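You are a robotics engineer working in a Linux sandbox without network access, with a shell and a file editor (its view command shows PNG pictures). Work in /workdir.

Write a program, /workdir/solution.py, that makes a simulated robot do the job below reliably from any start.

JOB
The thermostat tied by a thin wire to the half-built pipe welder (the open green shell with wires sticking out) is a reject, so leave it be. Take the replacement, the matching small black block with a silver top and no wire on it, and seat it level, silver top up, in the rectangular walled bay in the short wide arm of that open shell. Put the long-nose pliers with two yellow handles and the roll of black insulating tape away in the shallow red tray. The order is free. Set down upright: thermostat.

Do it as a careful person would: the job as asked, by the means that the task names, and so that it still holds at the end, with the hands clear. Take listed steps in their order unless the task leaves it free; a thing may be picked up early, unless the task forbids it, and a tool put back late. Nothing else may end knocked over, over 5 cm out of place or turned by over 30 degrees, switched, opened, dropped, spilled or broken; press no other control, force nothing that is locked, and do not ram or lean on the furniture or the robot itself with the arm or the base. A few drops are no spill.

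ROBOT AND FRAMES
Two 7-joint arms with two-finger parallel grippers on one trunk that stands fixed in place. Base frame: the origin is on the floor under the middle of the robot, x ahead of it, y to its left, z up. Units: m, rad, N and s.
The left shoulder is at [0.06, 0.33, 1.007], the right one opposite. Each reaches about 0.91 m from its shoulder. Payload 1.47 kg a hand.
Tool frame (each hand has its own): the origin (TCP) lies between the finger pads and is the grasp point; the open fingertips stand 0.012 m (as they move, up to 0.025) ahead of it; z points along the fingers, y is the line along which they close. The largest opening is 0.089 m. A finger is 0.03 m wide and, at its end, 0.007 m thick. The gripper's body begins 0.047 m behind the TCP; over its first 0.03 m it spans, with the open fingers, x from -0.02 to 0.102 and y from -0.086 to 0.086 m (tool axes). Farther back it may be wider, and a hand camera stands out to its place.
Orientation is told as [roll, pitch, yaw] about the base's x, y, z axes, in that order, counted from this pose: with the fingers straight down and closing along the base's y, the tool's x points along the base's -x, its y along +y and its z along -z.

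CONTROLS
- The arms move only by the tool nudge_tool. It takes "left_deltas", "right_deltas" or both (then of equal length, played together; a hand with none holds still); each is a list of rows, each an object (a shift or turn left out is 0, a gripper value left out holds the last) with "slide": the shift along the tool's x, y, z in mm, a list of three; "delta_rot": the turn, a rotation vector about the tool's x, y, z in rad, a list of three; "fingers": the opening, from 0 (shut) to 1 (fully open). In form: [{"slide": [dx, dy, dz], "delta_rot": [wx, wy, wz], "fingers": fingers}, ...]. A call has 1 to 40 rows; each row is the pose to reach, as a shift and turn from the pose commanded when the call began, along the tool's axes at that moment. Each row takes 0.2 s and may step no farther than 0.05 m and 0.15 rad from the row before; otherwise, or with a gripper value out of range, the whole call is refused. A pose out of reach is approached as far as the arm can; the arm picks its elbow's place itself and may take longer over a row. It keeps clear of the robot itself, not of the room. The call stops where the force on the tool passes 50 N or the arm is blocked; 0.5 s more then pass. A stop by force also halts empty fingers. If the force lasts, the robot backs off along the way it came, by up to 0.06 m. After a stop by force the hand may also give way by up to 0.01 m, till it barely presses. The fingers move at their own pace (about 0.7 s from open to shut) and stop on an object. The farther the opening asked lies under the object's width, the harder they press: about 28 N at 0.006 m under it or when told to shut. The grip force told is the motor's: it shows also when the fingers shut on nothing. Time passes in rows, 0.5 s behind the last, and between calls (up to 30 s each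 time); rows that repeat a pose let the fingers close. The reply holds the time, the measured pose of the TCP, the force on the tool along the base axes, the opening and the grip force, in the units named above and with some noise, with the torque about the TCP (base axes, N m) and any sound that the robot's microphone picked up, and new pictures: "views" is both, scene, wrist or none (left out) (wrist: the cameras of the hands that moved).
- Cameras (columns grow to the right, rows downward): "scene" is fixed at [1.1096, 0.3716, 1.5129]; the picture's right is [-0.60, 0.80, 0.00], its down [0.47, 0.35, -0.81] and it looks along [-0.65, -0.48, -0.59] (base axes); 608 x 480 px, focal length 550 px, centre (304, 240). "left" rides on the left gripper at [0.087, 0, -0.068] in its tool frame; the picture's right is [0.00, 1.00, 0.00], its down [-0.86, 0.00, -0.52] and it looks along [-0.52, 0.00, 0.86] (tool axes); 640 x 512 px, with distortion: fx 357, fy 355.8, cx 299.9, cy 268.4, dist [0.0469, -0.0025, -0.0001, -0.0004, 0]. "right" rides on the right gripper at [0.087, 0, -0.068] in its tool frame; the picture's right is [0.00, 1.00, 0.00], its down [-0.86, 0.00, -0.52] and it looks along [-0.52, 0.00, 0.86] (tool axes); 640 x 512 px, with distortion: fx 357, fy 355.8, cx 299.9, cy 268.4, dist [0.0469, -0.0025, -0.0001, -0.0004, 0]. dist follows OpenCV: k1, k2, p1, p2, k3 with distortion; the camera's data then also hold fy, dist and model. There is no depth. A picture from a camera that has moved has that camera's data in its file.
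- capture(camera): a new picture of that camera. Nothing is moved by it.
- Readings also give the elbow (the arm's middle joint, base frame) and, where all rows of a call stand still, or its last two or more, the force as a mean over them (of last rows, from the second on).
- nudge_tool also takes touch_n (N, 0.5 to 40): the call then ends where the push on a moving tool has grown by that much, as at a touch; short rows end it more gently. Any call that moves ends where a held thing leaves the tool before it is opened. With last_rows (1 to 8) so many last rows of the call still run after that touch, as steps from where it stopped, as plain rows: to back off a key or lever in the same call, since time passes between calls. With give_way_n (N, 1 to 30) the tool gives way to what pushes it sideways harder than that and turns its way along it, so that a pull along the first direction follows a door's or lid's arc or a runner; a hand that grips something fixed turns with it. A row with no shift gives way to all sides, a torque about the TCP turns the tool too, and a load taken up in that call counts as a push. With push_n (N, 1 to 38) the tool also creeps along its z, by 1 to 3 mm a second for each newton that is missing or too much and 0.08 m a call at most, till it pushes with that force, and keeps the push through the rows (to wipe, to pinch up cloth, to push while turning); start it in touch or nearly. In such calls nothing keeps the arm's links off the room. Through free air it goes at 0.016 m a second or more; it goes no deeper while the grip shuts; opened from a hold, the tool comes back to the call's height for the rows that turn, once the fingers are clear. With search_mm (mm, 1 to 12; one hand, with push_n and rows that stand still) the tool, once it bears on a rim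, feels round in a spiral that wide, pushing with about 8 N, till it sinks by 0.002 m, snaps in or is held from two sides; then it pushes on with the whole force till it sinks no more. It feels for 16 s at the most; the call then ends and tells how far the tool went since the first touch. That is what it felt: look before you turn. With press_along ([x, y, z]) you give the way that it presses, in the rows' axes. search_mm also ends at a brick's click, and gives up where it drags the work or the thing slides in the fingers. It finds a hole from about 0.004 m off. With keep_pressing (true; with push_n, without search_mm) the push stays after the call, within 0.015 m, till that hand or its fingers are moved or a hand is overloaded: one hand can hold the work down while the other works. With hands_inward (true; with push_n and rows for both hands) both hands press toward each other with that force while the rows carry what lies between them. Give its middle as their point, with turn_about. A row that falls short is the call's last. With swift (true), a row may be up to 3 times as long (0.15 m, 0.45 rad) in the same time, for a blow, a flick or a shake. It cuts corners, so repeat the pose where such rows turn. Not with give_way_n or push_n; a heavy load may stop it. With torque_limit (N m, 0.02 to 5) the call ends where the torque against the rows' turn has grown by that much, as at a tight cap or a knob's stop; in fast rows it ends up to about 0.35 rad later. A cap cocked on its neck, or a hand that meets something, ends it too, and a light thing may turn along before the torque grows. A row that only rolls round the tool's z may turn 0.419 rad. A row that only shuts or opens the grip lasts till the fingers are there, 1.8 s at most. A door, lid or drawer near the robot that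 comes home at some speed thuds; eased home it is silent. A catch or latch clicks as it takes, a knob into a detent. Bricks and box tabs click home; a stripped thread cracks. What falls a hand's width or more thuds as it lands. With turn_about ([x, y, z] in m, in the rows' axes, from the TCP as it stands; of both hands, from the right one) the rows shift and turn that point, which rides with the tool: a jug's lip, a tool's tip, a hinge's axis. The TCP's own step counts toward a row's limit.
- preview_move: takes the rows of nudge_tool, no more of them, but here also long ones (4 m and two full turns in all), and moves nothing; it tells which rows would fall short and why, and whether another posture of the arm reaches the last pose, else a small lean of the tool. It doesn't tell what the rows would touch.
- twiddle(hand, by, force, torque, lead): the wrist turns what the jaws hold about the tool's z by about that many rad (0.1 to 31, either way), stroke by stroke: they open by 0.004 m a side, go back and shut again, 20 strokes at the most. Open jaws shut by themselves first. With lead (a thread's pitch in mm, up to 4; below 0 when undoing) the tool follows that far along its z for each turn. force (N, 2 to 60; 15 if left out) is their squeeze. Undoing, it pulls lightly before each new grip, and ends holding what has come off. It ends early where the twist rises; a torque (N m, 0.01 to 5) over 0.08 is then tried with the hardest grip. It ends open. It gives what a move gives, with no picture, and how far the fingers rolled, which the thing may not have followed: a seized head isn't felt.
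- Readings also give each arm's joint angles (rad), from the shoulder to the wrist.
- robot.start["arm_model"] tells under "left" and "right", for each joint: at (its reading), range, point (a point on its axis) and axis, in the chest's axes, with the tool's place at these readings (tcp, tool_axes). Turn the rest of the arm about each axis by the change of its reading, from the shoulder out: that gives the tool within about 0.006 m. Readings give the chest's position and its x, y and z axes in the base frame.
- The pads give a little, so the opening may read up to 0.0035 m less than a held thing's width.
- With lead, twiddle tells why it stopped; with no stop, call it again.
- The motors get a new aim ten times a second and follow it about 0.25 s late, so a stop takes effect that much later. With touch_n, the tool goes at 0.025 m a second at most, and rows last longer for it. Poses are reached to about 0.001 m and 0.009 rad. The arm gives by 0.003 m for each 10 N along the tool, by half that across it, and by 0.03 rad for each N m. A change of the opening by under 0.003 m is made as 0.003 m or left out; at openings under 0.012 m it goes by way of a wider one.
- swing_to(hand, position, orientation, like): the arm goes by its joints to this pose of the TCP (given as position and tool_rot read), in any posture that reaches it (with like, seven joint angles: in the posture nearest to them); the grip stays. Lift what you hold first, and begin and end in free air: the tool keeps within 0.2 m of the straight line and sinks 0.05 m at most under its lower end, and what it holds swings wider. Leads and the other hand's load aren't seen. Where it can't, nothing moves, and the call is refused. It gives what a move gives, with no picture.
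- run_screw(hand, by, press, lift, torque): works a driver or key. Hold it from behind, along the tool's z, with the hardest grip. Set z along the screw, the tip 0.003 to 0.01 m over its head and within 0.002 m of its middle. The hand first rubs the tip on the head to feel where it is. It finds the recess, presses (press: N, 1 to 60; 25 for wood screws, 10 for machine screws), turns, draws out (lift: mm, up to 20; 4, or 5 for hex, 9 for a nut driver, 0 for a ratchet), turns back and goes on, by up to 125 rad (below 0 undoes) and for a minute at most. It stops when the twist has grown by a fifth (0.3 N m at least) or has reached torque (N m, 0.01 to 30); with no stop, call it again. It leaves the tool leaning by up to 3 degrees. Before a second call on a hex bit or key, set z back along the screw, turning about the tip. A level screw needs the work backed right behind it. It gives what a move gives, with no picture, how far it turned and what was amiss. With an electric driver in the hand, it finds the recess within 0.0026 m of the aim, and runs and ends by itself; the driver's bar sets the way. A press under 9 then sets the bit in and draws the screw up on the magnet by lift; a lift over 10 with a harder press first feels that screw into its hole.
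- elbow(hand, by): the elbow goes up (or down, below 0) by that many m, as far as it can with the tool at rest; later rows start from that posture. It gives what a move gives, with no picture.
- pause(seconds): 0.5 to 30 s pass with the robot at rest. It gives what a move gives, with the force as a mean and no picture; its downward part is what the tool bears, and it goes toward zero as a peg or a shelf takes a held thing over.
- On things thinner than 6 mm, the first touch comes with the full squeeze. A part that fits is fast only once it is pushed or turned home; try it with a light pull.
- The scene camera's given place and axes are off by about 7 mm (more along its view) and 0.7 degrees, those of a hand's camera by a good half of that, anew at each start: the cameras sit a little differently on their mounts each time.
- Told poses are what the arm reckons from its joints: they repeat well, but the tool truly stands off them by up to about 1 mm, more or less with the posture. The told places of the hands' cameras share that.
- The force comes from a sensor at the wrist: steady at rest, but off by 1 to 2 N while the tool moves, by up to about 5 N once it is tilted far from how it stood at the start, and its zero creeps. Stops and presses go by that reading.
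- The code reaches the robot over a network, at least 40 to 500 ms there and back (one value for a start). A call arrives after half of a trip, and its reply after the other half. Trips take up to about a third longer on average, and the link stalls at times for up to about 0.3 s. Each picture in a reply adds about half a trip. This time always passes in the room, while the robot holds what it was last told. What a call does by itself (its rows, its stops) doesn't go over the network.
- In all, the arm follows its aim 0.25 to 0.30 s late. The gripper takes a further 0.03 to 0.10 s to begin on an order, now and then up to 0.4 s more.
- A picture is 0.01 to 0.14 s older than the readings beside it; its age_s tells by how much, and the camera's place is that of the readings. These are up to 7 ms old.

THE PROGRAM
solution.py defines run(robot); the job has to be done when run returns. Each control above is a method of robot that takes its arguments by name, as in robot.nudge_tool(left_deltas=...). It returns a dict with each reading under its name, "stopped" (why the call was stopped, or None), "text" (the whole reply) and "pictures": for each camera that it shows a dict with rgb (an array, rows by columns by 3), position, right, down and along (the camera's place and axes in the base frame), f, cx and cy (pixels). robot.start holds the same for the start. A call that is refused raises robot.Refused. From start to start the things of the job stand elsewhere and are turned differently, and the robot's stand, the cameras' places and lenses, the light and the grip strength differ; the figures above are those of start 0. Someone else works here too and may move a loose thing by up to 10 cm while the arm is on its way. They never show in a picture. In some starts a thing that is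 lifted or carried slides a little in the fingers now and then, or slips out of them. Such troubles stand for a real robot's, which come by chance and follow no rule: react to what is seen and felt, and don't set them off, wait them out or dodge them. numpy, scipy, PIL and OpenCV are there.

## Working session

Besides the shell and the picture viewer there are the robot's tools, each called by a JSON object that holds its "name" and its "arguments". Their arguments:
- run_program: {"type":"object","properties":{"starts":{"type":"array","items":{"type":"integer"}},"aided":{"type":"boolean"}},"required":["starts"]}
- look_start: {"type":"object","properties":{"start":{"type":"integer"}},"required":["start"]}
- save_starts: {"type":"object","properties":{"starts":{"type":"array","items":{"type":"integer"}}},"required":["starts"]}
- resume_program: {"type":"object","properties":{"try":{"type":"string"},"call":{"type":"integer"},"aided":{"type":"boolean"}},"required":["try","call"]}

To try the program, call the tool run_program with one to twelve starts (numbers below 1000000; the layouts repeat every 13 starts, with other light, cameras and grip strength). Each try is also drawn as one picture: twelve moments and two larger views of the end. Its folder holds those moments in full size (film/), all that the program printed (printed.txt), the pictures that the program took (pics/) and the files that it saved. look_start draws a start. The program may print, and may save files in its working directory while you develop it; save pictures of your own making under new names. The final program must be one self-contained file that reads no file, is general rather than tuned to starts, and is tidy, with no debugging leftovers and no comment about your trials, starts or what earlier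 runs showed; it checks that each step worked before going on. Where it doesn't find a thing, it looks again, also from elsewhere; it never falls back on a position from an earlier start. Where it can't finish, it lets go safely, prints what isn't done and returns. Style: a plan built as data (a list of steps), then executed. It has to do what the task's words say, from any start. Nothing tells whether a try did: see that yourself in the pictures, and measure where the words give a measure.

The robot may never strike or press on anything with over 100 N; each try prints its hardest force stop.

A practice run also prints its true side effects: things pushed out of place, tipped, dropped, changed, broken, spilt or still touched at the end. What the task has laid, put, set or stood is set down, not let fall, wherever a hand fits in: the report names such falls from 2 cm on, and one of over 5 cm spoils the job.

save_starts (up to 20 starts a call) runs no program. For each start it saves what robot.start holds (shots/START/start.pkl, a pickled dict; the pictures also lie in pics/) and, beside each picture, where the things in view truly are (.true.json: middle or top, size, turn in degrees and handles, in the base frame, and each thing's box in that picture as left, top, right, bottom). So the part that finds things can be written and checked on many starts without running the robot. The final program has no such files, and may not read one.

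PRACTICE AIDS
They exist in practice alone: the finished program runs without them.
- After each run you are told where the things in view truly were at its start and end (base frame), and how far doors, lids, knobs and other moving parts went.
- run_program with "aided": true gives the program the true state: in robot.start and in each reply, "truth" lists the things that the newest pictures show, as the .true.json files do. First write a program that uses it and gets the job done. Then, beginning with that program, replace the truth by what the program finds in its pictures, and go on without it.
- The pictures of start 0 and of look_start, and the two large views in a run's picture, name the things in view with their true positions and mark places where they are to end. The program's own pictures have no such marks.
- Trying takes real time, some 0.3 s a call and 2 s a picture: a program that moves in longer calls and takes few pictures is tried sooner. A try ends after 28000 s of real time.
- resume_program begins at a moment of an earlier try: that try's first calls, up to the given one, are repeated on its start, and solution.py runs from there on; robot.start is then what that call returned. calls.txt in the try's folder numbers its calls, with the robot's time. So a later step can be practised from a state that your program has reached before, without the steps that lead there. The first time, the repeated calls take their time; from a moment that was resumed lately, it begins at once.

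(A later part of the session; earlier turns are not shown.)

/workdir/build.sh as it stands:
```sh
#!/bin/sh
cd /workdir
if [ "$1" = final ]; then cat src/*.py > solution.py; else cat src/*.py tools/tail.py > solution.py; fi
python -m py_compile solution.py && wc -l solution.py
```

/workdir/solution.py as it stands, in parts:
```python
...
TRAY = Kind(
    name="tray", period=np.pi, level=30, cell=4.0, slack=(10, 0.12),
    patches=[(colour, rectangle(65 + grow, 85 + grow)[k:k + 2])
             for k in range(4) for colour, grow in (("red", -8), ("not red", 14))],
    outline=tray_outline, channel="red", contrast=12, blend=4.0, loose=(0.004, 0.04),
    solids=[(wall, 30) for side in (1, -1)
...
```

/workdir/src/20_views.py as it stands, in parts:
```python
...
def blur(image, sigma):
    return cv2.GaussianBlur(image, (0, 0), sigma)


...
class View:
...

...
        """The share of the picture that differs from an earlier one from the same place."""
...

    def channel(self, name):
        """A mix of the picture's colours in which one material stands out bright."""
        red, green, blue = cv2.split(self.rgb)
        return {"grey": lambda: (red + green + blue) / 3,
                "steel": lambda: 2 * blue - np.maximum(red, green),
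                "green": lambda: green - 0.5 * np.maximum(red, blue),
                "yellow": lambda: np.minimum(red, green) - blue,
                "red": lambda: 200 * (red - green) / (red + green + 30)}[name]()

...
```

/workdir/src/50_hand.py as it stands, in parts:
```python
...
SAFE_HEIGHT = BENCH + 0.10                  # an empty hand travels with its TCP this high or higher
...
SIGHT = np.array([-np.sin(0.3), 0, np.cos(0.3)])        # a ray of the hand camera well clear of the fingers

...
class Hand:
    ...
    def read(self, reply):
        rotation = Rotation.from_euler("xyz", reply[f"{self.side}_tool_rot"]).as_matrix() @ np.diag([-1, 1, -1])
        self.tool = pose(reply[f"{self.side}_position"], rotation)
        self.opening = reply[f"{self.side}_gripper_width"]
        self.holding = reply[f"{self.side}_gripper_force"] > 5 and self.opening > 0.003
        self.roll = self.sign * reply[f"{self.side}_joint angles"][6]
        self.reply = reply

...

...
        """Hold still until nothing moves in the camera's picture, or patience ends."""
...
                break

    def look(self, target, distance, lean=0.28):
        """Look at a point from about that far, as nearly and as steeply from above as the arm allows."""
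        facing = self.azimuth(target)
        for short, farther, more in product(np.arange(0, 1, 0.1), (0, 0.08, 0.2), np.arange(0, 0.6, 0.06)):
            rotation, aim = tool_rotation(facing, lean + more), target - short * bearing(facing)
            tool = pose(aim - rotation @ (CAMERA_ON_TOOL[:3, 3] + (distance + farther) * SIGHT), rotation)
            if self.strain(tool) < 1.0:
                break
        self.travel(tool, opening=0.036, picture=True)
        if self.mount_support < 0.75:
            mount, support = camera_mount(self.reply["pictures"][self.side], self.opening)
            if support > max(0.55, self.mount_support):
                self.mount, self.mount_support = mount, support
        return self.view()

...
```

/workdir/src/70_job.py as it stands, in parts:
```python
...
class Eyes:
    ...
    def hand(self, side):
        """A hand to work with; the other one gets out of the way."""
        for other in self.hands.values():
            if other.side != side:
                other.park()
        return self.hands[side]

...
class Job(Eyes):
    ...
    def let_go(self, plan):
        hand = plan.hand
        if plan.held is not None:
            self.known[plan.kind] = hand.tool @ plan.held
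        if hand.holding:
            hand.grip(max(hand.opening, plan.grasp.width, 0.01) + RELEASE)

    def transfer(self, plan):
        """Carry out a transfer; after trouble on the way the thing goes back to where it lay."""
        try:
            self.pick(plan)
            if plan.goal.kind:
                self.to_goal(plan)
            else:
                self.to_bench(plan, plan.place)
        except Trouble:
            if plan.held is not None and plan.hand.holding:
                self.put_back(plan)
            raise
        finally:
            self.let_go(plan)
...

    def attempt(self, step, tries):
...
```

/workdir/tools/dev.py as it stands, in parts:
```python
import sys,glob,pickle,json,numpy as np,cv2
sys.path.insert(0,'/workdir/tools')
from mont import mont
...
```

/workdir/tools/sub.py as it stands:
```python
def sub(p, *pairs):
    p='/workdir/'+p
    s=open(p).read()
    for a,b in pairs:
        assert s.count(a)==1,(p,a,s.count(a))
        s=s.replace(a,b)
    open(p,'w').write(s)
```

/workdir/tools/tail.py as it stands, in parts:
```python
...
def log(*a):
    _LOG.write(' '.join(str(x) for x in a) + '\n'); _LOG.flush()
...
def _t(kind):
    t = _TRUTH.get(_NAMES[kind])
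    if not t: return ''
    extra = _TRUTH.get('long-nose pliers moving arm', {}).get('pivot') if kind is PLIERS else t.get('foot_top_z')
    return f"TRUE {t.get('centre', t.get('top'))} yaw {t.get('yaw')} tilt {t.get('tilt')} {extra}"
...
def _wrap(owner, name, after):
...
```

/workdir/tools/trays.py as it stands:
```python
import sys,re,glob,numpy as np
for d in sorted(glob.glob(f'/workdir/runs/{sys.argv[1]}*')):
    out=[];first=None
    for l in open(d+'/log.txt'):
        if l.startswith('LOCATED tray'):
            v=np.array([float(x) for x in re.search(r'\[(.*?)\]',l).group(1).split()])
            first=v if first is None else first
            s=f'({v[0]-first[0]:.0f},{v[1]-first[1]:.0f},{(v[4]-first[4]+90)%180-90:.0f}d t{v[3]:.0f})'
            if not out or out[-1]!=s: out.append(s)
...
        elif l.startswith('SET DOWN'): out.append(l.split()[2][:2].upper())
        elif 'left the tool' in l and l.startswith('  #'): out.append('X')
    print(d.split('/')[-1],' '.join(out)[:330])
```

{"name": "run_program", "arguments": {"starts": [1361,1374,1400,1413,1426,1439,1452,1465,1478,1491,1504,1517], "aided": true}}

```text
start 1361: the program ran to its end; ended at 71 s after 50 calls; force stops 0; side effects: none; picture: runs/032_start1361/film.png
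truly, at the start (base frame, m): spare thermostat middle [0.58, -0.03, 0.815], turned -165.0 degrees; thermostat bay of the half-built welder top [0.582, 0.229, 0.802], turned -73.0 degrees; long-nose pliers middle [0.642, -0.078, 0.805], turned -178.0 degrees; thermostat tray middle [0.778, -0.219, 0.82], turned -14.0 degrees; insulating tape middle [0.599, -0.28, 0.809], turned 18.0 degrees; cord brown core middle [0.611, 0.207, 0.822]; short red lamp lead middle [0.615, 0.247, 0.826]; half-built pipe welder middle [0.589, 0.222, 0.82], turned -73.0 degrees; short lead sleeve middle [0.619, 0.255, 0.829], turned -23.0 degrees; rubber band middle [0.591, 0.295, 0.822]; long-nose pliers moving arm middle [0.615, -0.1, 0.805], turned to 0.0 degrees (shut 0.0, open -14.0); bubble wrap middle [0.588, 0.322, 0.82], its own corners [[0.592, 0.369, 0.817], [0.612, 0.295, 0.827], [0.63, 0.283, 0.826], [0.6, 0.365, 0.809]], 44% lying open; long red lamp lead middle [0.652, 0.216, 0.825]; cord blue core middle [0.659, 0.197, 0.823]; splice sleeve middle [0.668, 0.213, 0.827], turned -23.0 degrees; thermostat capillary middle [0.653, 0.263, 0.823]
truly, at the end (base frame, m): spare thermostat middle [0.58, -0.03, 0.815], turned -165.0 degrees; thermostat bay of the half-built welder top [0.582, 0.229, 0.802], turned -73.0 degrees; long-nose pliers middle [0.642, -0.078, 0.805], turned -178.0 degrees; thermostat tray middle [0.778, -0.22, 0.816], turned -14.0 degrees; insulating tape middle [0.771, -0.179, 0.814], turned 48.0 degrees; half-built welder flex middle [0.791, -0.021, 0.804]; long-nose pliers moving arm middle [0.615, -0.1, 0.805], turned to 0.0 degrees (shut 0.0, open -14.0); finished welder flex middle [0.706, -0.35, 0.806]; long brass bolt middle [0.91, -0.047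, 0.806], turned 64.0 degrees; finished welder plug middle [0.937, -0.275, 0.808], turned -3.0 degrees; wide sleeve middle [0.756, 0.016, 0.801], turned -60.0 degrees; long brass bolt middle [0.917, -0.046, 0.813], turned 132.0 degrees; long brass bolt middle [0.919, -0.045, 0.806], turned 64.0 degrees; long brass bolt middle [0.924, -0.054, 0.802], turned -23.0 degrees; wide sleeve middle [0.808, 0.016, 0.801], turned 9.0 degrees; long brass bolt middle [0.928, -0.054, 0.805], turned 71.0 degrees
truly, parts that move: long-nose pliers moving arm turns from 0 (shut) to -14 (open) degrees: 0 at the start, 0 to 0 on the way, 0 at the end; finished welder dial turns from 0 (shut) to 240 (open) degrees: 0 at the start, 0 to 0 on the way, 0 at the end

start 1374: the program ran to its end; ended at 73 s after 50 calls; force stops 0; side effects: none; picture: runs/032_start1374/film.png
truly, at the start (base frame, m): spare thermostat middle [0.58, -0.03, 0.815], turned -165.0 degrees; thermostat bay of the half-built welder top [0.582, 0.229, 0.802], turned -73.0 degrees; long-nose pliers middle [0.642, -0.078, 0.805], turned -178.0 degrees; thermostat tray middle [0.778, -0.219, 0.82], turned -14.0 degrees; insulating tape middle [0.599, -0.28, 0.809], turned 18.0 degrees; cord brown core middle [0.611, 0.207, 0.822]; short red lamp lead middle [0.615, 0.247, 0.826]; black lamp link middle [0.605, 0.231, 0.813]; half-built pipe welder middle [0.589, 0.222, 0.82], turned -73.0 degrees; short lead sleeve middle [0.619, 0.255, 0.829], turned -23.0 degrees; rubber band middle [0.591, 0.295, 0.822]; bubble wrap middle [0.588, 0.322, 0.82], its own corners [[0.592, 0.369, 0.817], [0.612, 0.295, 0.827], [0.63, 0.283, 0.826], [0.6, 0.365, 0.809]], 44% lying open; long red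 lamp lead middle [0.652, 0.216, 0.825]; cord blue core middle [0.659, 0.197, 0.823]; splice sleeve middle [0.668, 0.213, 0.827], turned -23.0 degrees; thermostat capillary middle [0.653, 0.263, 0.823]
truly, at the end (base frame, m): spare thermostat middle [0.58, -0.03, 0.815], turned -165.0 degrees; thermostat bay of the half-built welder top [0.582, 0.229, 0.802], turned -73.0 degrees; long-nose pliers middle [0.642, -0.078, 0.805], turned -178.0 degrees; thermostat tray middle [0.77, -0.219, 0.82], turned -19.0 degrees; insulating tape middle [0.769, -0.175, 0.819], turned -42.0 degrees; half-built welder flex middle [0.791, -0.021, 0.804]; long-nose pliers moving arm middle [0.615, -0.1, 0.805], turned to 0.0 degrees (shut 0.0, open -14.0); finished welder plug middle [0.924, -0.283, 0.808], turned 46.0 degrees; long brass bolt middle [0.91, -0.047, 0.806], turned 64.0 degrees; finished welder flex middle [0.696, -0.351, 0.808]; long brass bolt middle [0.917, -0.046, 0.813], turned 132.0 degrees; wide sleeve middle [0.756, 0.016, 0.801], turned -60.0 degrees; long brass bolt middle [0.919, -0.045, 0.806], turned 64.0 degrees; long brass bolt middle [0.917, -0.046, 0.802], turned -24.0 degrees; long brass bolt middle [0.924, -0.054, 0.802], turned -23.0 degrees; wide sleeve middle [0.808, 0.016, 0.801], turned 9.0 degrees
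truly, parts that move: long-nose pliers moving arm turns from 0 (shut) to -14 (open) degrees: 0 at the start, 0 to 0 on the way, 0 at the end; finished welder dial turns from 0 (shut) to 240 (open) degrees: 0 at the start, 0 to 0 on the way, 0 at the end

start 1400: the program ran to its end; ended at 61 s after 50 calls; force stops 0; side effects: none; picture: runs/032_start1400/film.png
truly, at the start (base frame, m): spare thermostat middle [0.58, -0.03, 0.815], turned -165.0 degrees; thermostat bay of the half-built welder top [0.582, 0.229, 0.802], turned -73.0 degrees; long-nose pliers middle [0.642, -0.078, 0.805], turned -178.0 degrees; thermostat tray middle [0.778, -0.219, 0.82], turned -14.0 degrees; insulating tape middle [0.599, -0.28, 0.809], turned 18.0 degrees; cord brown core middle [0.611, 0.207, 0.822]; short red lamp lead middle [0.614, 0.248, 0.826]; black lamp link middle [0.605, 0.231, 0.813]; half-built pipe welder middle [0.589, 0.222, 0.82], turned -73.0 degrees; short lead sleeve middle [0.619, 0.255, 0.829], turned -23.0 degrees; rubber band middle [0.591, 0.295, 0.822]; bubble wrap middle [0.588, 0.322, 0.82], its own corners [[0.592, 0.369, 0.817], [0.612, 0.295, 0.827], [0.63, 0.283, 0.826], [0.6, 0.365, 0.809]], 44% lying open; long red lamp lead middle [0.652, 0.216, 0.825]; cord blue core middle [0.659, 0.197, 0.823]; splice sleeve middle [0.668, 0.213, 0.827], turned -23.0 degrees; thermostat capillary middle [0.653, 0.263, 0.823]
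truly, at the end (base frame, m): spare thermostat middle [0.58, -0.03, 0.815], turned -165.0 degrees; thermostat bay of the half-built welder top [0.582, 0.229, 0.802], turned -73.0 degrees; long-nose pliers middle [0.642, -0.078, 0.805], turned -178.0 degrees; thermostat tray middle [0.772, -0.217, 0.82], turned -17.0 degrees; insulating tape middle [0.765, -0.183, 0.82], turned -28.0 degrees; half-built welder flex middle [0.791, -0.02, 0.804]; long-nose pliers moving arm middle [0.615, -0.1, 0.805], turned to 0.0 degrees (shut 0.0, open -14.0); finished welder flex middle [0.7, -0.349, 0.807]; finished welder plug middle [0.929, -0.277, 0.809], turned 87.0 degrees; long brass bolt middle [0.91, -0.047, 0.806], turned 64.0 degrees; wide sleeve middle [0.756, 0.016, 0.801], turned -60.0 degrees; long brass bolt middle [0.917, -0.046, 0.813], turned 132.0 degrees; wide sleeve middle [0.808, 0.017, 0.801], turned 9.0 degrees; long brass bolt middle [0.919, -0.045, 0.806], turned 64.0 degrees; long brass bolt middle [0.928, -0.054, 0.805], turned 71.0 degrees; wide sleeve middle [0.774, 0.027, 0.801], turned -40.0 degrees
truly, parts that move: long-nose pliers moving arm turns from 0 (shut) to -14 (open) degrees: 0 at the start, 0 to 0 on the way, 0 at the end; finished welder dial turns from 0 (shut) to 240 (open) degrees: 0 at the start, 0 to 0 on the way, 0 at the end

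start 1413: the program ran to its end; ended at 65 s after 50 calls; force stops 0; side effects: thermostat tray was pushed out of place; thermostat tray does not stay where it was left; picture: runs/032_start1413/film.png
truly, at the start (base frame, m): spare thermostat middle [0.58, -0.03, 0.815], turned -165.0 degrees; thermostat bay of the half-built welder top [0.582, 0.229, 0.802], turned -73.0 degrees; long-nose pliers middle [0.642, -0.078, 0.805], turned -178.0 degrees; thermostat tray middle [0.778, -0.219, 0.82], turned -14.0 degrees; insulating tape middle [0.599, -0.28, 0.809], turned 18.0 degrees; cord brown core middle [0.611, 0.207, 0.822]; black lamp link middle [0.605, 0.231, 0.813]; short red lamp lead middle [0.615, 0.247, 0.826]; half-built pipe welder middle [0.589, 0.222, 0.82], turned -73.0 degrees; short lead sleeve middle [0.619, 0.255, 0.829], turned -23.0 degrees; rubber band middle [0.591, 0.295, 0.822]; bubble wrap middle [0.588, 0.322, 0.82], its own corners [[0.592, 0.369, 0.817], [0.612, 0.295, 0.827], [0.63, 0.283, 0.826], [0.6, 0.365, 0.809]], 44% lying open; long red lamp lead middle [0.652, 0.216, 0.825]; cord blue core middle [0.659, 0.197, 0.823]; splice sleeve middle [0.668, 0.213, 0.827], turned -23.0 degrees; thermostat capillary middle [0.653, 0.263, 0.823]
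truly, at the end (base frame, m): spare thermostat middle [0.58, -0.03, 0.815], turned -165.0 degrees; thermostat bay of the half-built welder top [0.582, 0.229, 0.802], turned -73.0 degrees; long-nose pliers middle [0.642, -0.078, 0.805], turned -178.0 degrees; thermostat tray middle [0.849, -0.192, 0.819], turned -40.0 degrees; insulating tape middle [0.904, -0.171, 0.815], turned -24.0 degrees; finished welder flex middle [0.736, -0.323, 0.807]; half-built welder flex middle [0.791, -0.021, 0.804]; long-nose pliers moving arm middle [0.615, -0.1, 0.805], turned to 0.0 degrees (shut 0.0, open -14.0); long brass bolt middle [0.91, -0.047, 0.806], turned 64.0 degrees; wide sleeve middle [0.756, 0.016, 0.801], turned -60.0 degrees; long brass bolt middle [0.917, -0.046, 0.813], turned 132.0 degrees; long brass bolt middle [0.919, -0.045, 0.806], turned 64.0 degrees; long brass bolt middle [0.917, -0.046, 0.802], turned -24.0 degrees; long brass bolt middle [0.928, -0.054, 0.805], turned 71.0 degrees; wide sleeve middle [0.808, 0.016, 0.801], turned 9.0 degrees; long brass bolt middle [0.913, -0.034, 0.812], turned -67.0 degrees
truly, parts that move: long-nose pliers moving arm turns from 0 (shut) to -14 (open) degrees: 0 at the start, 0 to 0 on the way, 0 at the end; finished welder dial turns from 0 (shut) to 240 (open) degrees: 0 at the start, 0 to 0 on the way, 0 at the end

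start 1426: the program ran to its end; ended at 66 s after 50 calls; force stops 0; side effects: none; picture: runs/032_start1426/film.png
truly, at the start (base frame, m): spare thermostat middle [0.58, -0.03, 0.815], turned -165.0 degrees; thermostat bay of the half-built welder top [0.582, 0.229, 0.802], turned -73.0 degrees; long-nose pliers middle [0.642, -0.078, 0.805], turned -178.0 degrees; thermostat tray middle [0.778, -0.219, 0.82], turned -14.0 degrees; insulating tape middle [0.599, -0.28, 0.809], turned 18.0 degrees; cord brown core middle [0.611, 0.207, 0.822]; short red lamp lead middle [0.614, 0.248, 0.826]; short lead sleeve middle [0.619, 0.255, 0.829], turned -23.0 degrees; half-built pipe welder middle [0.589, 0.222, 0.82], turned -73.0 degrees; long-nose pliers moving arm middle [0.615, -0.1, 0.805], turned to 0.0 degrees (shut 0.0, open -14.0); long red lamp lead middle [0.652, 0.216, 0.825]; cord blue core middle [0.659, 0.197, 0.823]; rubber band middle [0.591, 0.295, 0.822]; cord grommet middle [0.666, 0.106, 0.808], turned -76.0 degrees; splice sleeve middle [0.668, 0.213, 0.827], turned -23.0 degrees
truly, at the end (base frame, m): spare thermostat middle [0.58, -0.03, 0.815], turned -165.0 degrees; thermostat bay of the half-built welder top [0.582, 0.229, 0.802], turned -73.0 degrees; long-nose pliers middle [0.642, -0.078, 0.805], turned -178.0 degrees; thermostat tray middle [0.777, -0.219, 0.818], turned -15.0 degrees; insulating tape middle [0.771, -0.178, 0.816], turned 48.0 degrees; half-built welder flex middle [0.791, -0.02, 0.804]; long-nose pliers moving arm middle [0.615, -0.1, 0.805], turned to 0.0 degrees (shut 0.0, open -14.0); finished welder flex middle [0.705, -0.35, 0.807]; finished welder plug middle [0.934, -0.275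, 0.808], turned -2.0 degrees; long brass bolt middle [0.91, -0.047, 0.806], turned 64.0 degrees; wide sleeve middle [0.756, 0.016, 0.801], turned -60.0 degrees; long brass bolt middle [0.917, -0.046, 0.813], turned 132.0 degrees; long brass bolt middle [0.919, -0.045, 0.806], turned 64.0 degrees; long brass bolt middle [0.917, -0.046, 0.802], turned -24.0 degrees; long brass bolt middle [0.924, -0.054, 0.802], turned -23.0 degrees; long brass bolt middle [0.928, -0.054, 0.805], turned 71.0 degrees
truly, parts that move: long-nose pliers moving arm turns from 0 (shut) to -14 (open) degrees: 0 at the start, 0 to 0 on the way, 0 at the end; finished welder dial turns from 0 (shut) to 240 (open) degrees: 0 at the start, 0 to 0 on the way, 0 at the end

start 1439: the program ran to its end; ended at 65 s after 52 calls; force stops 0; side effects: none; picture: runs/032_start1439/film.png
truly, at the start (base frame, m): spare thermostat middle [0.58, -0.03, 0.815], turned -165.0 degrees; thermostat bay of the half-built welder top [0.582, 0.229, 0.802], turned -73.0 degrees; long-nose pliers middle [0.642, -0.078, 0.805], turned -178.0 degrees; thermostat tray middle [0.778, -0.219, 0.82], turned -14.0 degrees; insulating tape middle [0.599, -0.28, 0.809], turned 18.0 degrees; cord brown core middle [0.611, 0.207, 0.822]; black lamp link middle [0.605, 0.231, 0.813]; long-nose pliers moving arm middle [0.615, -0.1, 0.805], turned to 0.0 degrees (shut 0.0, open -14.0); short red lamp lead middle [0.615, 0.247, 0.826]; half-built pipe welder middle [0.589, 0.222, 0.82], turned -73.0 degrees; short lead sleeve middle [0.619, 0.255, 0.829], turned -23.0 degrees; rubber band middle [0.591, 0.295, 0.822]; long red lamp lead middle [0.652, 0.216, 0.825]; cord blue core middle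 [0.659, 0.197, 0.823]; bubble wrap middle [0.588, 0.322, 0.82], its own corners [[0.592, 0.369, 0.817], [0.612, 0.295, 0.827], [0.63, 0.283, 0.826], [0.6, 0.365, 0.809]], 44% lying open; splice sleeve middle [0.668, 0.213, 0.827], turned -23.0 degrees
truly, at the end (base frame, m): spare thermostat middle [0.58, -0.03, 0.815], turned -165.0 degrees; thermostat bay of the half-built welder top [0.582, 0.229, 0.802], turned -73.0 degrees; long-nose pliers middle [0.642, -0.078, 0.805], turned -178.0 degrees; thermostat tray middle [0.778, -0.219, 0.82], turned -14.0 degrees; insulating tape middle [0.601, -0.281, 0.809], turned 15.0 degrees; finished welder flex middle [0.706, -0.349, 0.808]; long-nose pliers moving arm middle [0.615, -0.1, 0.805], turned to 0.0 degrees (shut 0.0, open -14.0); rubber band middle [0.586, 0.521, 0.814]; bubble wrap middle [0.594, 0.496, 0.813], its own corners [[0.598, 0.451, 0.819], [0.562, 0.519, 0.822], [0.555, 0.514, 0.808], [0.592, 0.451, 0.808]], 39% lying open; half-built welder flex middle [0.791, -0.021, 0.804]; wrapped heating plate middle [0.595, 0.504, 0.811], turned 118.0 degrees; finished welder dial middle [0.916, -0.387, 0.853], turned to 0.0 degrees (shut 0.0, open 240.0); finished pipe welder middle [0.896, -0.39, 0.823], turned 180.0 degrees; taped sheet of dot stickers middle [0.537, 0.41, 0.768], its own corners [[0.527, 0.43, 0.748], [0.527, 0.39, 0.748], [0.548, 0.39, 0.788], [0.548, 0.43, 0.788]], 53% lying open; bubble wrap middle [0.588, 0.322, 0.82], its own corners [[0.592, 0.369, 0.817], [0.612, 0.295, 0.827], [0.63, 0.283, 0.826], [0.6, 0.365, 0.809]], 44% lying open; steel test plate middle [0.91, -0.398, 0.801], turned -90.0 degrees
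truly, parts that move: long-nose pliers moving arm turns from 0 (shut) to -14 (open) degrees: 0 at the start, 0 to 0 on the way, 0 at the end; finished welder dial turns from 0 (shut) to 240 (open) degrees: 0 at the start, 0 to 0 on the way, 0 at the end

start 1452: the program ran to its end; ended at 91 s after 32 calls; force stops 0; side effects: none; picture: runs/032_start1452/film.png
truly, at the start (base frame, m): spare thermostat middle [0.58, -0.03, 0.815], turned -165.0 degrees; thermostat bay of the half-built welder top [0.582, 0.229, 0.802], turned -73.0 degrees; long-nose pliers middle [0.642, -0.078, 0.805], turned -178.0 degrees; thermostat tray middle [0.778, -0.219, 0.82], turned -14.0 degrees; insulating tape middle [0.599, -0.28, 0.809], turned 18.0 degrees; long-nose pliers moving arm middle [0.615, -0.1, 0.805], turned to 0.0 degrees (shut 0.0, open -14.0); cord brown core middle [0.611, 0.207, 0.822]; short red lamp lead middle [0.615, 0.247, 0.826]; half-built pipe welder middle [0.589, 0.222, 0.82], turned -73.0 degrees; short lead sleeve middle [0.619, 0.255, 0.829], turned -23.0 degrees; finished welder flex middle [0.706, -0.349, 0.808]; rubber band middle [0.591, 0.295, 0.822]; long red lamp lead middle [0.652, 0.216, 0.825]; cord blue core middle [0.659, 0.197, 0.823]; bubble wrap middle [0.588, 0.322, 0.82], its own corners [[0.592, 0.369, 0.817], [0.612, 0.295, 0.827], [0.63, 0.283, 0.826], [0.6, 0.365, 0.809]], 44% lying open; splice sleeve middle [0.668, 0.213, 0.827], turned -23.0 degrees
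truly, at the end (base frame, m): spare thermostat middle [0.58, -0.03, 0.815], turned -165.0 degrees; thermostat bay of the half-built welder top [0.582, 0.229, 0.802], turned -73.0 degrees; long-nose pliers middle [0.642, -0.078, 0.805], turned -178.0 degrees; thermostat tray middle [0.779, -0.221, 0.816], turned -13.0 degrees; insulating tape middle [0.584, -0.292, 0.809], turned 15.0 degrees; rubber band middle [0.586, 0.521, 0.814]; bubble wrap middle [0.594, 0.496, 0.813], its own corners [[0.598, 0.451, 0.819], [0.562, 0.519, 0.822], [0.555, 0.514, 0.808], [0.592, 0.451, 0.808]], 39% lying open; wrapped heating plate middle [0.595, 0.504, 0.811], turned 118.0 degrees; taped sheet of dot stickers middle [0.537, 0.41, 0.768], its own corners [[0.527, 0.43, 0.748], [0.527, 0.39, 0.748], [0.548, 0.39, 0.788], [0.548, 0.43, 0.788]], 53% lying open; bubble wrap middle [0.588, 0.322, 0.82], its own corners [[0.592, 0.369, 0.817], [0.612, 0.295, 0.827], [0.63, 0.283, 0.826], [0.6, 0.365, 0.809]], 44% lying open; steel stand foot middle [0.622, 0.423, 0.809], turned -63.0 degrees; rubber band middle [0.591, 0.295, 0.822]; wide sleeve middle [0.643, 0.394, 0.801], turned -33.0 degrees; half-built pipe welder middle [0.589, 0.222, 0.82], turned -73.0 degrees; flat heat sink middle [0.65, 0.535, 0.808], turned 45.0 degrees; taped sheet of dot stickers middle [0.532, 0.305, 0.754], its own corners [[0.518, 0.34, 0.72], [0.518, 0.27, 0.72], [0.548, 0.27, 0.788], [0.548, 0.34, 0.788]], 46% lying open
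truly, parts that move: long-nose pliers moving arm turns from 0 (shut) to -14 (open) degrees: 0 at the start, 0 to 0 on the way, 0 at the end; finished welder dial turns from 0 (shut) to 240 (open) degrees: 0 at the start, 0 to 0 on the way, 0 at the end
put the insulating tape in the red tray: the right arm stopped in row 6 (right hand): the held thing left the tool; the commanded pose is now the measured one; looking again
put the insulating tape in the red tray: the right arm stopped in row 5 (right hand): the held thing left the tool; the commanded pose is now the measured one; looking again
put the insulating tape in the red tray: the right arm stopped in row 7 (right hand): the held thing left the tool; the commanded pose is now the measured one; looking again
NOT DONE: put the insulating tape in the red tray

start 1465: the program ran to its end; ended at 63 s after 50 calls; force stops 0; side effects: none; picture: runs/032_start1465/film.png
truly, at the start (base frame, m): spare thermostat middle [0.58, -0.03, 0.815], turned -165.0 degrees; thermostat bay of the half-built welder top [0.582, 0.229, 0.802], turned -73.0 degrees; long-nose pliers middle [0.642, -0.078, 0.805], turned -178.0 degrees; thermostat tray middle [0.778, -0.219, 0.82], turned -14.0 degrees; insulating tape middle [0.599, -0.28, 0.809], turned 18.0 degrees; cord brown core middle [0.611, 0.207, 0.822]; short red lamp lead middle [0.614, 0.248, 0.826]; short lead sleeve middle [0.619, 0.255, 0.829], turned -23.0 degrees; half-built pipe welder middle [0.589, 0.222, 0.82], turned -73.0 degrees; rubber band middle [0.591, 0.295, 0.822]; long red lamp lead middle [0.652, 0.216, 0.825]; cord blue core middle [0.659, 0.197, 0.823]; long-nose pliers moving arm middle [0.615, -0.1, 0.805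], turned to 0.0 degrees (shut 0.0, open -14.0); cord grommet middle [0.666, 0.106, 0.808], turned -76.0 degrees; splice sleeve middle [0.668, 0.213, 0.827], turned -23.0 degrees; bubble wrap middle [0.588, 0.322, 0.82], its own corners [[0.592, 0.369, 0.817], [0.612, 0.295, 0.827], [0.63, 0.283, 0.826], [0.6, 0.365, 0.809]], 44% lying open
truly, at the end (base frame, m): spare thermostat middle [0.58, -0.03, 0.815], turned -165.0 degrees; thermostat bay of the half-built welder top [0.582, 0.229, 0.802], turned -73.0 degrees; long-nose pliers middle [0.642, -0.078, 0.805], turned -178.0 degrees; thermostat tray middle [0.773, -0.22, 0.821], turned -17.0 degrees; insulating tape middle [0.761, -0.178, 0.819], turned -27.0 degrees; half-built welder flex middle [0.791, -0.02, 0.804]; long-nose pliers moving arm middle [0.615, -0.1, 0.805], turned to 0.0 degrees (shut 0.0, open -14.0); finished welder flex middle [0.7, -0.351, 0.809]; wide sleeve middle [0.756, 0.016, 0.801], turned -60.0 degrees; long brass bolt middle [0.91, -0.047, 0.806], turned 64.0 degrees; finished welder plug middle [0.929, -0.28, 0.809], turned 86.0 degrees; wide sleeve middle [0.808, 0.017, 0.801], turned 9.0 degrees; long brass bolt middle [0.917, -0.046, 0.813], turned 132.0 degrees; long brass bolt middle [0.919, -0.045, 0.806], turned 64.0 degrees; long brass bolt middle [0.928, -0.054, 0.805], turned 71.0 degrees; wide sleeve middle [0.774, 0.027, 0.801], turned -40.0 degrees
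truly, parts that move: long-nose pliers moving arm turns from 0 (shut) to -14 (open) degrees: 0 at the start, 0 to 0 on the way, 0 at the end; finished welder dial turns from 0 (shut) to 240 (open) degrees: 0 at the start, 0 to 0 on the way, 0 at the end

start 1478: the program ran to its end; ended at 68 s after 52 calls; force stops 0; side effects: none; picture: runs/032_start1478/film.png
truly, at the start (base frame, m): spare thermostat middle [0.58, -0.03, 0.815], turned -165.0 degrees; thermostat bay of the half-built welder top [0.582, 0.229, 0.802], turned -73.0 degrees; long-nose pliers middle [0.642, -0.078, 0.805], turned -178.0 degrees; thermostat tray middle [0.778, -0.219, 0.82], turned -14.0 degrees; insulating tape middle [0.599, -0.28, 0.809], turned 18.0 degrees; cord brown core middle [0.611, 0.207, 0.822]; black lamp link middle [0.605, 0.231, 0.813]; short red lamp lead middle [0.615, 0.247, 0.826]; half-built pipe welder middle [0.589, 0.222, 0.82], turned -73.0 degrees; short lead sleeve middle [0.619, 0.255, 0.829], turned -23.0 degrees; rubber band middle [0.591, 0.295, 0.822]; long red lamp lead middle [0.652, 0.216, 0.825]; cord blue core middle [0.659, 0.197, 0.823]; cord grommet middle [0.666, 0.106, 0.808], turned -76.0 degrees; splice sleeve middle [0.668, 0.213, 0.827], turned -23.0 degrees; bubble wrap middle [0.588, 0.322, 0.82], its own corners [[0.592, 0.369, 0.817], [0.612, 0.295, 0.827], [0.63, 0.283, 0.826], [0.6, 0.365, 0.809]], 44% lying open
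truly, at the end (base frame, m): spare thermostat middle [0.58, -0.03, 0.815], turned -165.0 degrees; thermostat bay of the half-built welder top [0.582, 0.229, 0.802], turned -73.0 degrees; long-nose pliers middle [0.642, -0.078, 0.805], turned -178.0 degrees; thermostat tray middle [0.778, -0.219, 0.82], turned -14.0 degrees; insulating tape middle [0.599, -0.281, 0.809], turned 18.0 degrees; finished welder flex middle [0.706, -0.349, 0.808]; long-nose pliers moving arm middle [0.615, -0.1, 0.805], turned to 0.0 degrees (shut 0.0, open -14.0); bubble wrap middle [0.594, 0.496, 0.813], its own corners [[0.598, 0.451, 0.819], [0.562, 0.519, 0.822], [0.555, 0.514, 0.808], [0.592, 0.451, 0.808]], 39% lying open; half-built welder flex middle [0.791, -0.021, 0.804]; wrapped heating plate middle [0.595, 0.504, 0.811], turned 118.0 degrees; finished welder dial middle [0.916, -0.387, 0.853], turned to 0.0 degrees (shut 0.0, open 240.0); taped sheet of dot stickers middle [0.537, 0.41, 0.768], its own corners [[0.527, 0.43, 0.748], [0.527, 0.39, 0.748], [0.548, 0.39, 0.788], [0.548, 0.43, 0.788]], 53% lying open; finished pipe welder middle [0.896, -0.39, 0.823], turned 180.0 degrees; bubble wrap middle [0.588, 0.322, 0.82], its own corners [[0.592, 0.369, 0.817], [0.612, 0.295, 0.827], [0.63, 0.283, 0.826], [0.6, 0.365, 0.809]], 44% lying open; wide sleeve middle [0.756, 0.016, 0.801], turned -60.0 degrees; steel test plate middle [0.91, -0.398, 0.801], turned -90.0 degrees
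truly, parts that move: long-nose pliers moving arm turns from 0 (shut) to -14 (open) degrees: 0 at the start, 0 to 0 on the way, 0 at the end; finished welder dial turns from 0 (shut) to 240 (open) degrees: 0 at the start, 0 to 0 on the way, 0 at the end

start 1491: the program ran to its end; ended at 67 s after 50 calls; force stops 0; side effects: none; picture: runs/032_start1491/film.png
truly, at the start (base frame, m): spare thermostat middle [0.58, -0.03, 0.815], turned -165.0 degrees; thermostat bay of the half-built welder top [0.582, 0.229, 0.802], turned -73.0 degrees; long-nose pliers middle [0.642, -0.078, 0.805], turned -178.0 degrees; thermostat tray middle [0.778, -0.219, 0.82], turned -14.0 degrees; insulating tape middle [0.599, -0.28, 0.809], turned 18.0 degrees; cord brown core middle [0.611, 0.207, 0.822]; black lamp link middle [0.605, 0.231, 0.813]; short red lamp lead middle [0.615, 0.247, 0.826]; half-built pipe welder middle [0.589, 0.222, 0.82], turned -73.0 degrees; short lead sleeve middle [0.619, 0.255, 0.829], turned -23.0 degrees; rubber band middle [0.591, 0.295, 0.822]; long red lamp lead middle [0.652, 0.216, 0.825]; cord blue core middle [0.659, 0.197, 0.823]; cord grommet middle [0.666, 0.106, 0.808], turned -76.0 degrees; splice sleeve middle [0.668, 0.213, 0.827], turned -23.0 degrees; long-nose pliers moving arm middle [0.615, -0.1, 0.805], turned to 0.0 degrees (shut 0.0, open -14.0)
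truly, at the end (base frame, m): spare thermostat middle [0.58, -0.03, 0.815], turned -165.0 degrees; thermostat bay of the half-built welder top [0.582, 0.229, 0.802], turned -73.0 degrees; long-nose pliers middle [0.642, -0.078, 0.805], turned -178.0 degrees; thermostat tray middle [0.774, -0.222, 0.82], turned -19.0 degrees; insulating tape middle [0.763, -0.181, 0.82], turned -29.0 degrees; half-built welder flex middle [0.791, -0.021, 0.804]; long-nose pliers moving arm middle [0.615, -0.1, 0.805], turned to 0.0 degrees (shut 0.0, open -14.0); finished welder flex middle [0.7, -0.352, 0.808]; finished welder plug middle [0.93, -0.281, 0.809], turned 88.0 degrees; long brass bolt middle [0.91, -0.047, 0.806], turned 64.0 degrees; wide sleeve middle [0.756, 0.016, 0.801], turned -60.0 degrees; long brass bolt middle [0.917, -0.046, 0.813], turned 132.0 degrees; long brass bolt middle [0.919, -0.045, 0.806], turned 64.0 degrees; wide sleeve middle [0.808, 0.016, 0.801], turned 9.0 degrees; long brass bolt middle [0.928, -0.054, 0.805], turned 71.0 degrees; long brass bolt middle [0.913, -0.034, 0.812], turned -67.0 degrees
truly, parts that move: long-nose pliers moving arm turns from 0 (shut) to -14 (open) degrees: 0 at the start, 0 to 0 on the way, 0 at the end; finished welder dial turns from 0 (shut) to 240 (open) degrees: 0 at the start, 0 to 0 on the way, 0 at the end

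start 1504: the program ran to its end; ended at 99 s after 60 calls; force stops 0; side effects: none; picture: runs/032_start1504/film.png
truly, at the start (base frame, m): spare thermostat middle [0.58, -0.03, 0.815], turned -165.0 degrees; thermostat bay of the half-built welder top [0.582, 0.229, 0.802], turned -73.0 degrees; long-nose pliers middle [0.642, -0.078, 0.805], turned -178.0 degrees; thermostat tray middle [0.778, -0.219, 0.82], turned -14.0 degrees; insulating tape middle [0.599, -0.28, 0.809], turned 18.0 degrees; long-nose pliers moving arm middle [0.615, -0.1, 0.805], turned to 0.0 degrees (shut 0.0, open -14.0); cord brown core middle [0.611, 0.207, 0.822]; short red lamp lead middle [0.615, 0.247, 0.826]; half-built pipe welder middle [0.589, 0.222, 0.82], turned -73.0 degrees; short lead sleeve middle [0.619, 0.255, 0.829], turned -23.0 degrees; rubber band middle [0.591, 0.295, 0.822]; long red lamp lead middle [0.652, 0.216, 0.825]; cord blue core middle [0.659, 0.197, 0.823]; cord grommet middle [0.666, 0.106, 0.808], turned -76.0 degrees; finished welder flex middle [0.706, -0.349, 0.808]; splice sleeve middle [0.668, 0.213, 0.827], turned -23.0 degrees
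truly, at the end (base frame, m): spare thermostat middle [0.58, -0.03, 0.815], turned -165.0 degrees; thermostat bay of the half-built welder top [0.582, 0.229, 0.802], turned -73.0 degrees; long-nose pliers middle [0.642, -0.078, 0.805], turned -178.0 degrees; thermostat tray middle [0.774, -0.219, 0.821], turned -18.0 degrees; insulating tape middle [0.77, -0.176, 0.819], turned 30.0 degrees; half-built welder flex middle [0.791, -0.021, 0.804]; long-nose pliers moving arm middle [0.615, -0.1, 0.805], turned to 0.0 degrees (shut 0.0, open -14.0); finished welder flex middle [0.7, -0.35, 0.808]; finished welder plug middle [0.93, -0.278, 0.808], turned -1.0 degrees; long brass bolt middle [0.91, -0.047, 0.806], turned 64.0 degrees; long brass bolt middle [0.917, -0.046, 0.813], turned 132.0 degrees; wide sleeve middle [0.756, 0.016, 0.801], turned -60.0 degrees; long brass bolt middle [0.919, -0.045, 0.806], turned 64.0 degrees; long brass bolt middle [0.917, -0.046, 0.802], turned -24.0 degrees; long brass bolt middle [0.928, -0.054, 0.805], turned 71.0 degrees; wide sleeve middle [0.808, 0.016, 0.801], turned 9.0 degrees
truly, parts that move: long-nose pliers moving arm turns from 0 (shut) to -14 (open) degrees: 0 at the start, 0 to 0 on the way, 0 at the end; finished welder dial turns from 0 (shut) to 240 (open) degrees: 0 at the start, 0 to 0 on the way, 0 at the end
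put the insulating tape in the red tray: the right arm stopped in row 5 (right hand): the held thing left the tool; the commanded pose is now the measured one; looking again

start 1517: the program ran to its end; ended at 67 s after 50 calls; force stops 0; side effects: none; picture: runs/032_start1517/film.png
truly, at the start (base frame, m): spare thermostat middle [0.58, -0.03, 0.815], turned -165.0 degrees; thermostat bay of the half-built welder top [0.582, 0.229, 0.802], turned -73.0 degrees; long-nose pliers middle [0.642, -0.078, 0.805], turned -178.0 degrees; thermostat tray middle [0.778, -0.219, 0.82], turned -14.0 degrees; insulating tape middle [0.599, -0.28, 0.809], turned 18.0 degrees; cord brown core middle [0.611, 0.207, 0.822]; black lamp link middle [0.605, 0.231, 0.813]; short red lamp lead middle [0.615, 0.247, 0.826]; short lead sleeve middle [0.619, 0.255, 0.829], turned -23.0 degrees; half-built pipe welder middle [0.589, 0.222, 0.82], turned -73.0 degrees; rubber band middle [0.591, 0.295, 0.822]; long red lamp lead middle [0.652, 0.216, 0.825]; cord blue core middle [0.659, 0.197, 0.823]; splice sleeve middle [0.668, 0.213, 0.827], turned -23.0 degrees; bubble wrap middle [0.588, 0.322, 0.82], its own corners [[0.592, 0.369, 0.817], [0.612, 0.295, 0.827], [0.63, 0.283, 0.826], [0.6, 0.365, 0.809]], 44% lying open; thermostat capillary middle [0.653, 0.263, 0.823]
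truly, at the end (base frame, m): spare thermostat middle [0.58, -0.03, 0.815], turned -165.0 degrees; thermostat bay of the half-built welder top [0.582, 0.229, 0.802], turned -73.0 degrees; long-nose pliers middle [0.642, -0.078, 0.805], turned -178.0 degrees; thermostat tray middle [0.79, -0.214, 0.815], turned -17.0 degrees; insulating tape middle [0.768, -0.176, 0.814], turned -31.0 degrees; half-built welder flex middle [0.791, -0.021, 0.804]; long-nose pliers moving arm middle [0.615, -0.1, 0.805], turned to 0.0 degrees (shut 0.0, open -14.0); finished welder flex middle [0.714, -0.347, 0.806]; long brass bolt middle [0.91, -0.047, 0.806], turned 64.0 degrees; wide sleeve middle [0.756, 0.016, 0.801], turned -60.0 degrees; long brass bolt middle [0.917, -0.046, 0.813], turned 132.0 degrees; long brass bolt middle [0.919, -0.045, 0.806], turned 64.0 degrees; long brass bolt middle [0.917, -0.046, 0.802], turned -24.0 degrees; wide sleeve middle [0.808, 0.016, 0.801], turned 9.0 degrees; finished welder plug middle [0.948, -0.274, 0.808], turned 176.0 degrees; long brass bolt middle [0.928, -0.054, 0.805], turned 71.0 degrees
truly, parts that move: long-nose pliers moving arm turns from 0 (shut) to -14 (open) degrees: 0 at the start, 0 to 0 on the way, 0 at the end; finished welder dial turns from 0 (shut) to 240 (open) degrees: 0 at the start, 0 to 0 on the way, 0 at the end
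```

```bash
cd /workdir && ./build.sh >/dev/null; for d in runs/032*; do echo ${d##*_}; grep WATCH $d/log.txt | cut -c7-; done
```

```text
start1361
in  (0,-1,t1,F1) (0,-1,t1,F1) (0,-1,t1,F1) (0,-1,t1,F0) (0,-1,t1,F0) (0,-1,t1,F0) (0,-1,t1,F0) (0,-1,t1,F0) (0,-1,t1,F0) (0,-1,t1,F1)
out (0,-1,t1,F1) (0,-1,t1,F0) (0,-1,t1,F1) (0,-1,t1,F1) (0,-1,t1,F1) (0,-1,t1,F1) (0,-1,t1,F1) (0,-1,t1,F1)
start1374
in  (-8,0,t4,F0) (-8,0,t4,F0) (-8,0,t4,F0) (-8,0,t4,F0) (-8,0,t4,F0) (-8,0,t4,F0) (-8,0,t4,F0) (-8,0,t4,F0) (-8,0,t4,F0) (-8,0,t4,F0)
out (-8,0,t4,F1) (-8,0,t4,F0) (-8,0,t4,F1) (-8,0,t4,F1) (-8,0,t4,F0) (-8,0,t4,F1) (-8,0,t4,F1) (-8,0,t4,F0)
start1400
in  (-6,2,t4,F0) (-6,2,t4,F1) (-6,2,t4,F1) (-6,2,t4,F0) (-6,2,t4,F1) (-6,2,t4,F1) (-6,2,t4,F1) (-6,2,t4,F1) (-6,2,t4,F0) (-6,2,t4,F1)
out (-6,2,t4,F1) (-6,2,t4,F1) (-6,2,t4,F1) (-6,2,t4,F1) (-6,2,t4,F1) (-6,2,t4,F1) (-6,2,t4,F1) (-6,2,t4,F1)
start1413
in  (-1,-2,t1,F1) (-1,-2,t1,F0) (-1,-2,t1,F1) (4,-1,t1,F0) (8,1,t2,F3) (7,0,t2,F3) (5,-1,t2,F5) (3,-2,t2,F2) (0,-2,t2,F4) (-1,-4,t2,F4)
out (34,-6,t2,F1) (60,-3,t2,F1) (61,2,t2,F1) (58,6,t2,F1) (53,15,t2,F1) (43,32,t2,F1) (58,24,t2,F1) (67,22,t2,F1)
start1426
in  (-1,0,t2,F0) (-1,0,t2,F0) (-1,0,t2,F0) (-1,0,t2,F0) (-1,0,t2,F0) (-1,0,t2,F0) (-1,0,t2,F0) (-1,0,t2,F0) (-1,0,t2,F0) (-1,0,t2,F0)
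out (-1,0,t2,F1) (-1,0,t2,F0) (-1,0,t2,F0) (-1,0,t2,F0) (-1,0,t2,F0) (-1,0,t2,F0) (-1,0,t2,F0) (-1,0,t2,F0)
start1439
in  (0,0,t3,F0) (0,0,t3,F0) (0,0,t3,F0) (0,0,t3,F0) (0,0,t3,F1) (0,0,t3,F0) (0,0,t3,F0) (0,0,t3,F0) (0,0,t3,F0) (0,0,t3,F0)
out (0,0,t3,F0) (0,0,t3,F0) (0,0,t3,F0) (0,0,t3,F1) (0,0,t3,F0) (0,0,t3,F0) (0,0,t3,F0) (0,0,t3,F0)
start1452
start1465
in  (-5,-1,t3,F1) (-5,-1,t3,F1) (-5,0,t3,F1) (-5,0,t3,F1) (-5,0,t3,F1) (-5,0,t3,F1) (-5,0,t3,F1) (-5,0,t3,F1) (-5,0,t3,F1) (-5,0,t3,F1)
out (-5,-1,t3,F0) (-5,-1,t3,F0) (-5,-1,t3,F1) (-5,-1,t3,F0) (-5,-1,t3,F0) (-5,-1,t3,F0) (-5,-1,t3,F0) (-5,-1,t3,F0)
start1478
in  (0,0,t3,F0) (0,0,t3,F0) (0,0,t3,F0) (0,0,t3,F0) (0,0,t3,F0) (0,0,t3,F0) (0,0,t3,F0) (0,0,t3,F0) (0,0,t3,F0) (0,0,t3,F0)
out (0,0,t3,F0) (0,0,t3,F0) (0,0,t3,F0) (0,0,t3,F0) (0,0,t3,F0) (0,0,t3,F0) (0,0,t3,F0) (0,0,t3,F0)
start1491
in  (-4,-3,t4,F0) (-4,-3,t4,F0) (-4,-3,t4,F0) (-4,-3,t4,F0) (-4,-3,t4,F0) (-4,-3,t4,F0) (-4,-3,t4,F0) (-4,-3,t4,F0) (-4,-3,t4,F0) (-4,-3,t4,F0)
out (-4,-3,t4,F0) (-4,-3,t4,F0) (-4,-3,t4,F1) (-4,-3,t4,F0) (-4,-3,t4,F0) (-4,-3,t4,F0) (-4,-3,t4,F0) (-4,-3,t4,F0)
start1504
in  (2,-1,t2,F5) (1,-2,t2,F4) (1,-2,t2,F4) (1,-2,t2,F4) (1,-2,t2,F4) (1,-2,t2,F4) (1,-2,t2,F4) (1,-2,t2,F4) (1,-2,t2,F4) (1,-2,t2,F4)
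out (-4,0,t3,F1) (-4,0,t3,F0) (-4,0,t3,F0) (-4,0,t3,F0) (-4,0,t3,F0) (-4,0,t3,F0) (-4,0,t3,F0) (-4,0,t3,F0)
start1517
in  (7,0,t1,F0) (7,1,t1,F1) (7,1,t1,F0) (7,2,t1,F0) (7,2,t1,F1) (7,2,t1,F0) (7,2,t1,F0) (7,2,t1,F0) (7,2,t1,F0) (7,2,t1,F1)
out (12,2,t1,F1) (12,5,t1,F0) (12,5,t0,F0) (12,5,t0,F0) (12,5,t0,F0) (12,5,t0,F0) (12,5,t0,F0) (12,5,t0,F1)
```

```bash
cd /workdir && cp -r src src_v5 && cat > /tmp/e2.py <<'EOF'
import sys; sys.path.insert(0,'/workdir/tools')
from sub import sub
sub('src/20_views.py',
("""    def channel(self, name):
""","""    def change(self, earlier):
        \"\"\"The share of the picture that differs from an earlier one from the same place.\"\"\"
        difference = blur(self.channel("grey") - earlier.channel("grey"), 1.5)
        return np.mean(np.abs(difference - np.median(difference)) > 8)

    def channel(self, name):
"""))
sub('src/50_hand.py',
("""    def look(self, target, distance, lean=0.28):
""","""    def wait_for_rest(self):
        \"\"\"Hold still until nothing moves in the camera's picture, or patience ends.\"\"\"
        view = self.view()
        for _ in range(PATIENCE):
            self.read(self.robot.pause(seconds=4))
            view, earlier = self.view(), view
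            if view.change(earlier) < STIRRING:
                break

    def look(self, target, distance, lean=0.28):
"""),
("""SIGHT = np.array""","""STIRRING, PATIENCE = 0.001, 20              # share of a picture that changes when things move; looks to wait for
SIGHT = np.array"""))
sub('src/70_job.py',
("""        finally:
            self.let_go(plan)
""","""        finally:
            self.let_go(plan)
        if plan.goal.kind is TRAY:          # the fingers keep a tray that rocks on a cord from sliding off
            plan.hand.wait_for_rest()
"""))
EOF
python /tmp/e2.py && cat >> tools/tail.py <<'EOF'
_wrap(View, 'change', lambda r, dt, *a: log(f'    CHANGE {r:.4f}', _t(TRAY)))
EOF
sed -i "s/elif l.startswith('SET DOWN')/elif 'CHANGE' in l: out.append('~%.0f'%(1e3*float(l.split()[1])))\n        elif l.startswith('SET DOWN')/; s/\[:200\]/[:330]/" tools/trays.py
cat src/*.py tools/tail.py tools/exp10.py > solution.py; python -m py_compile solution.py
```

```text
(no output)
```

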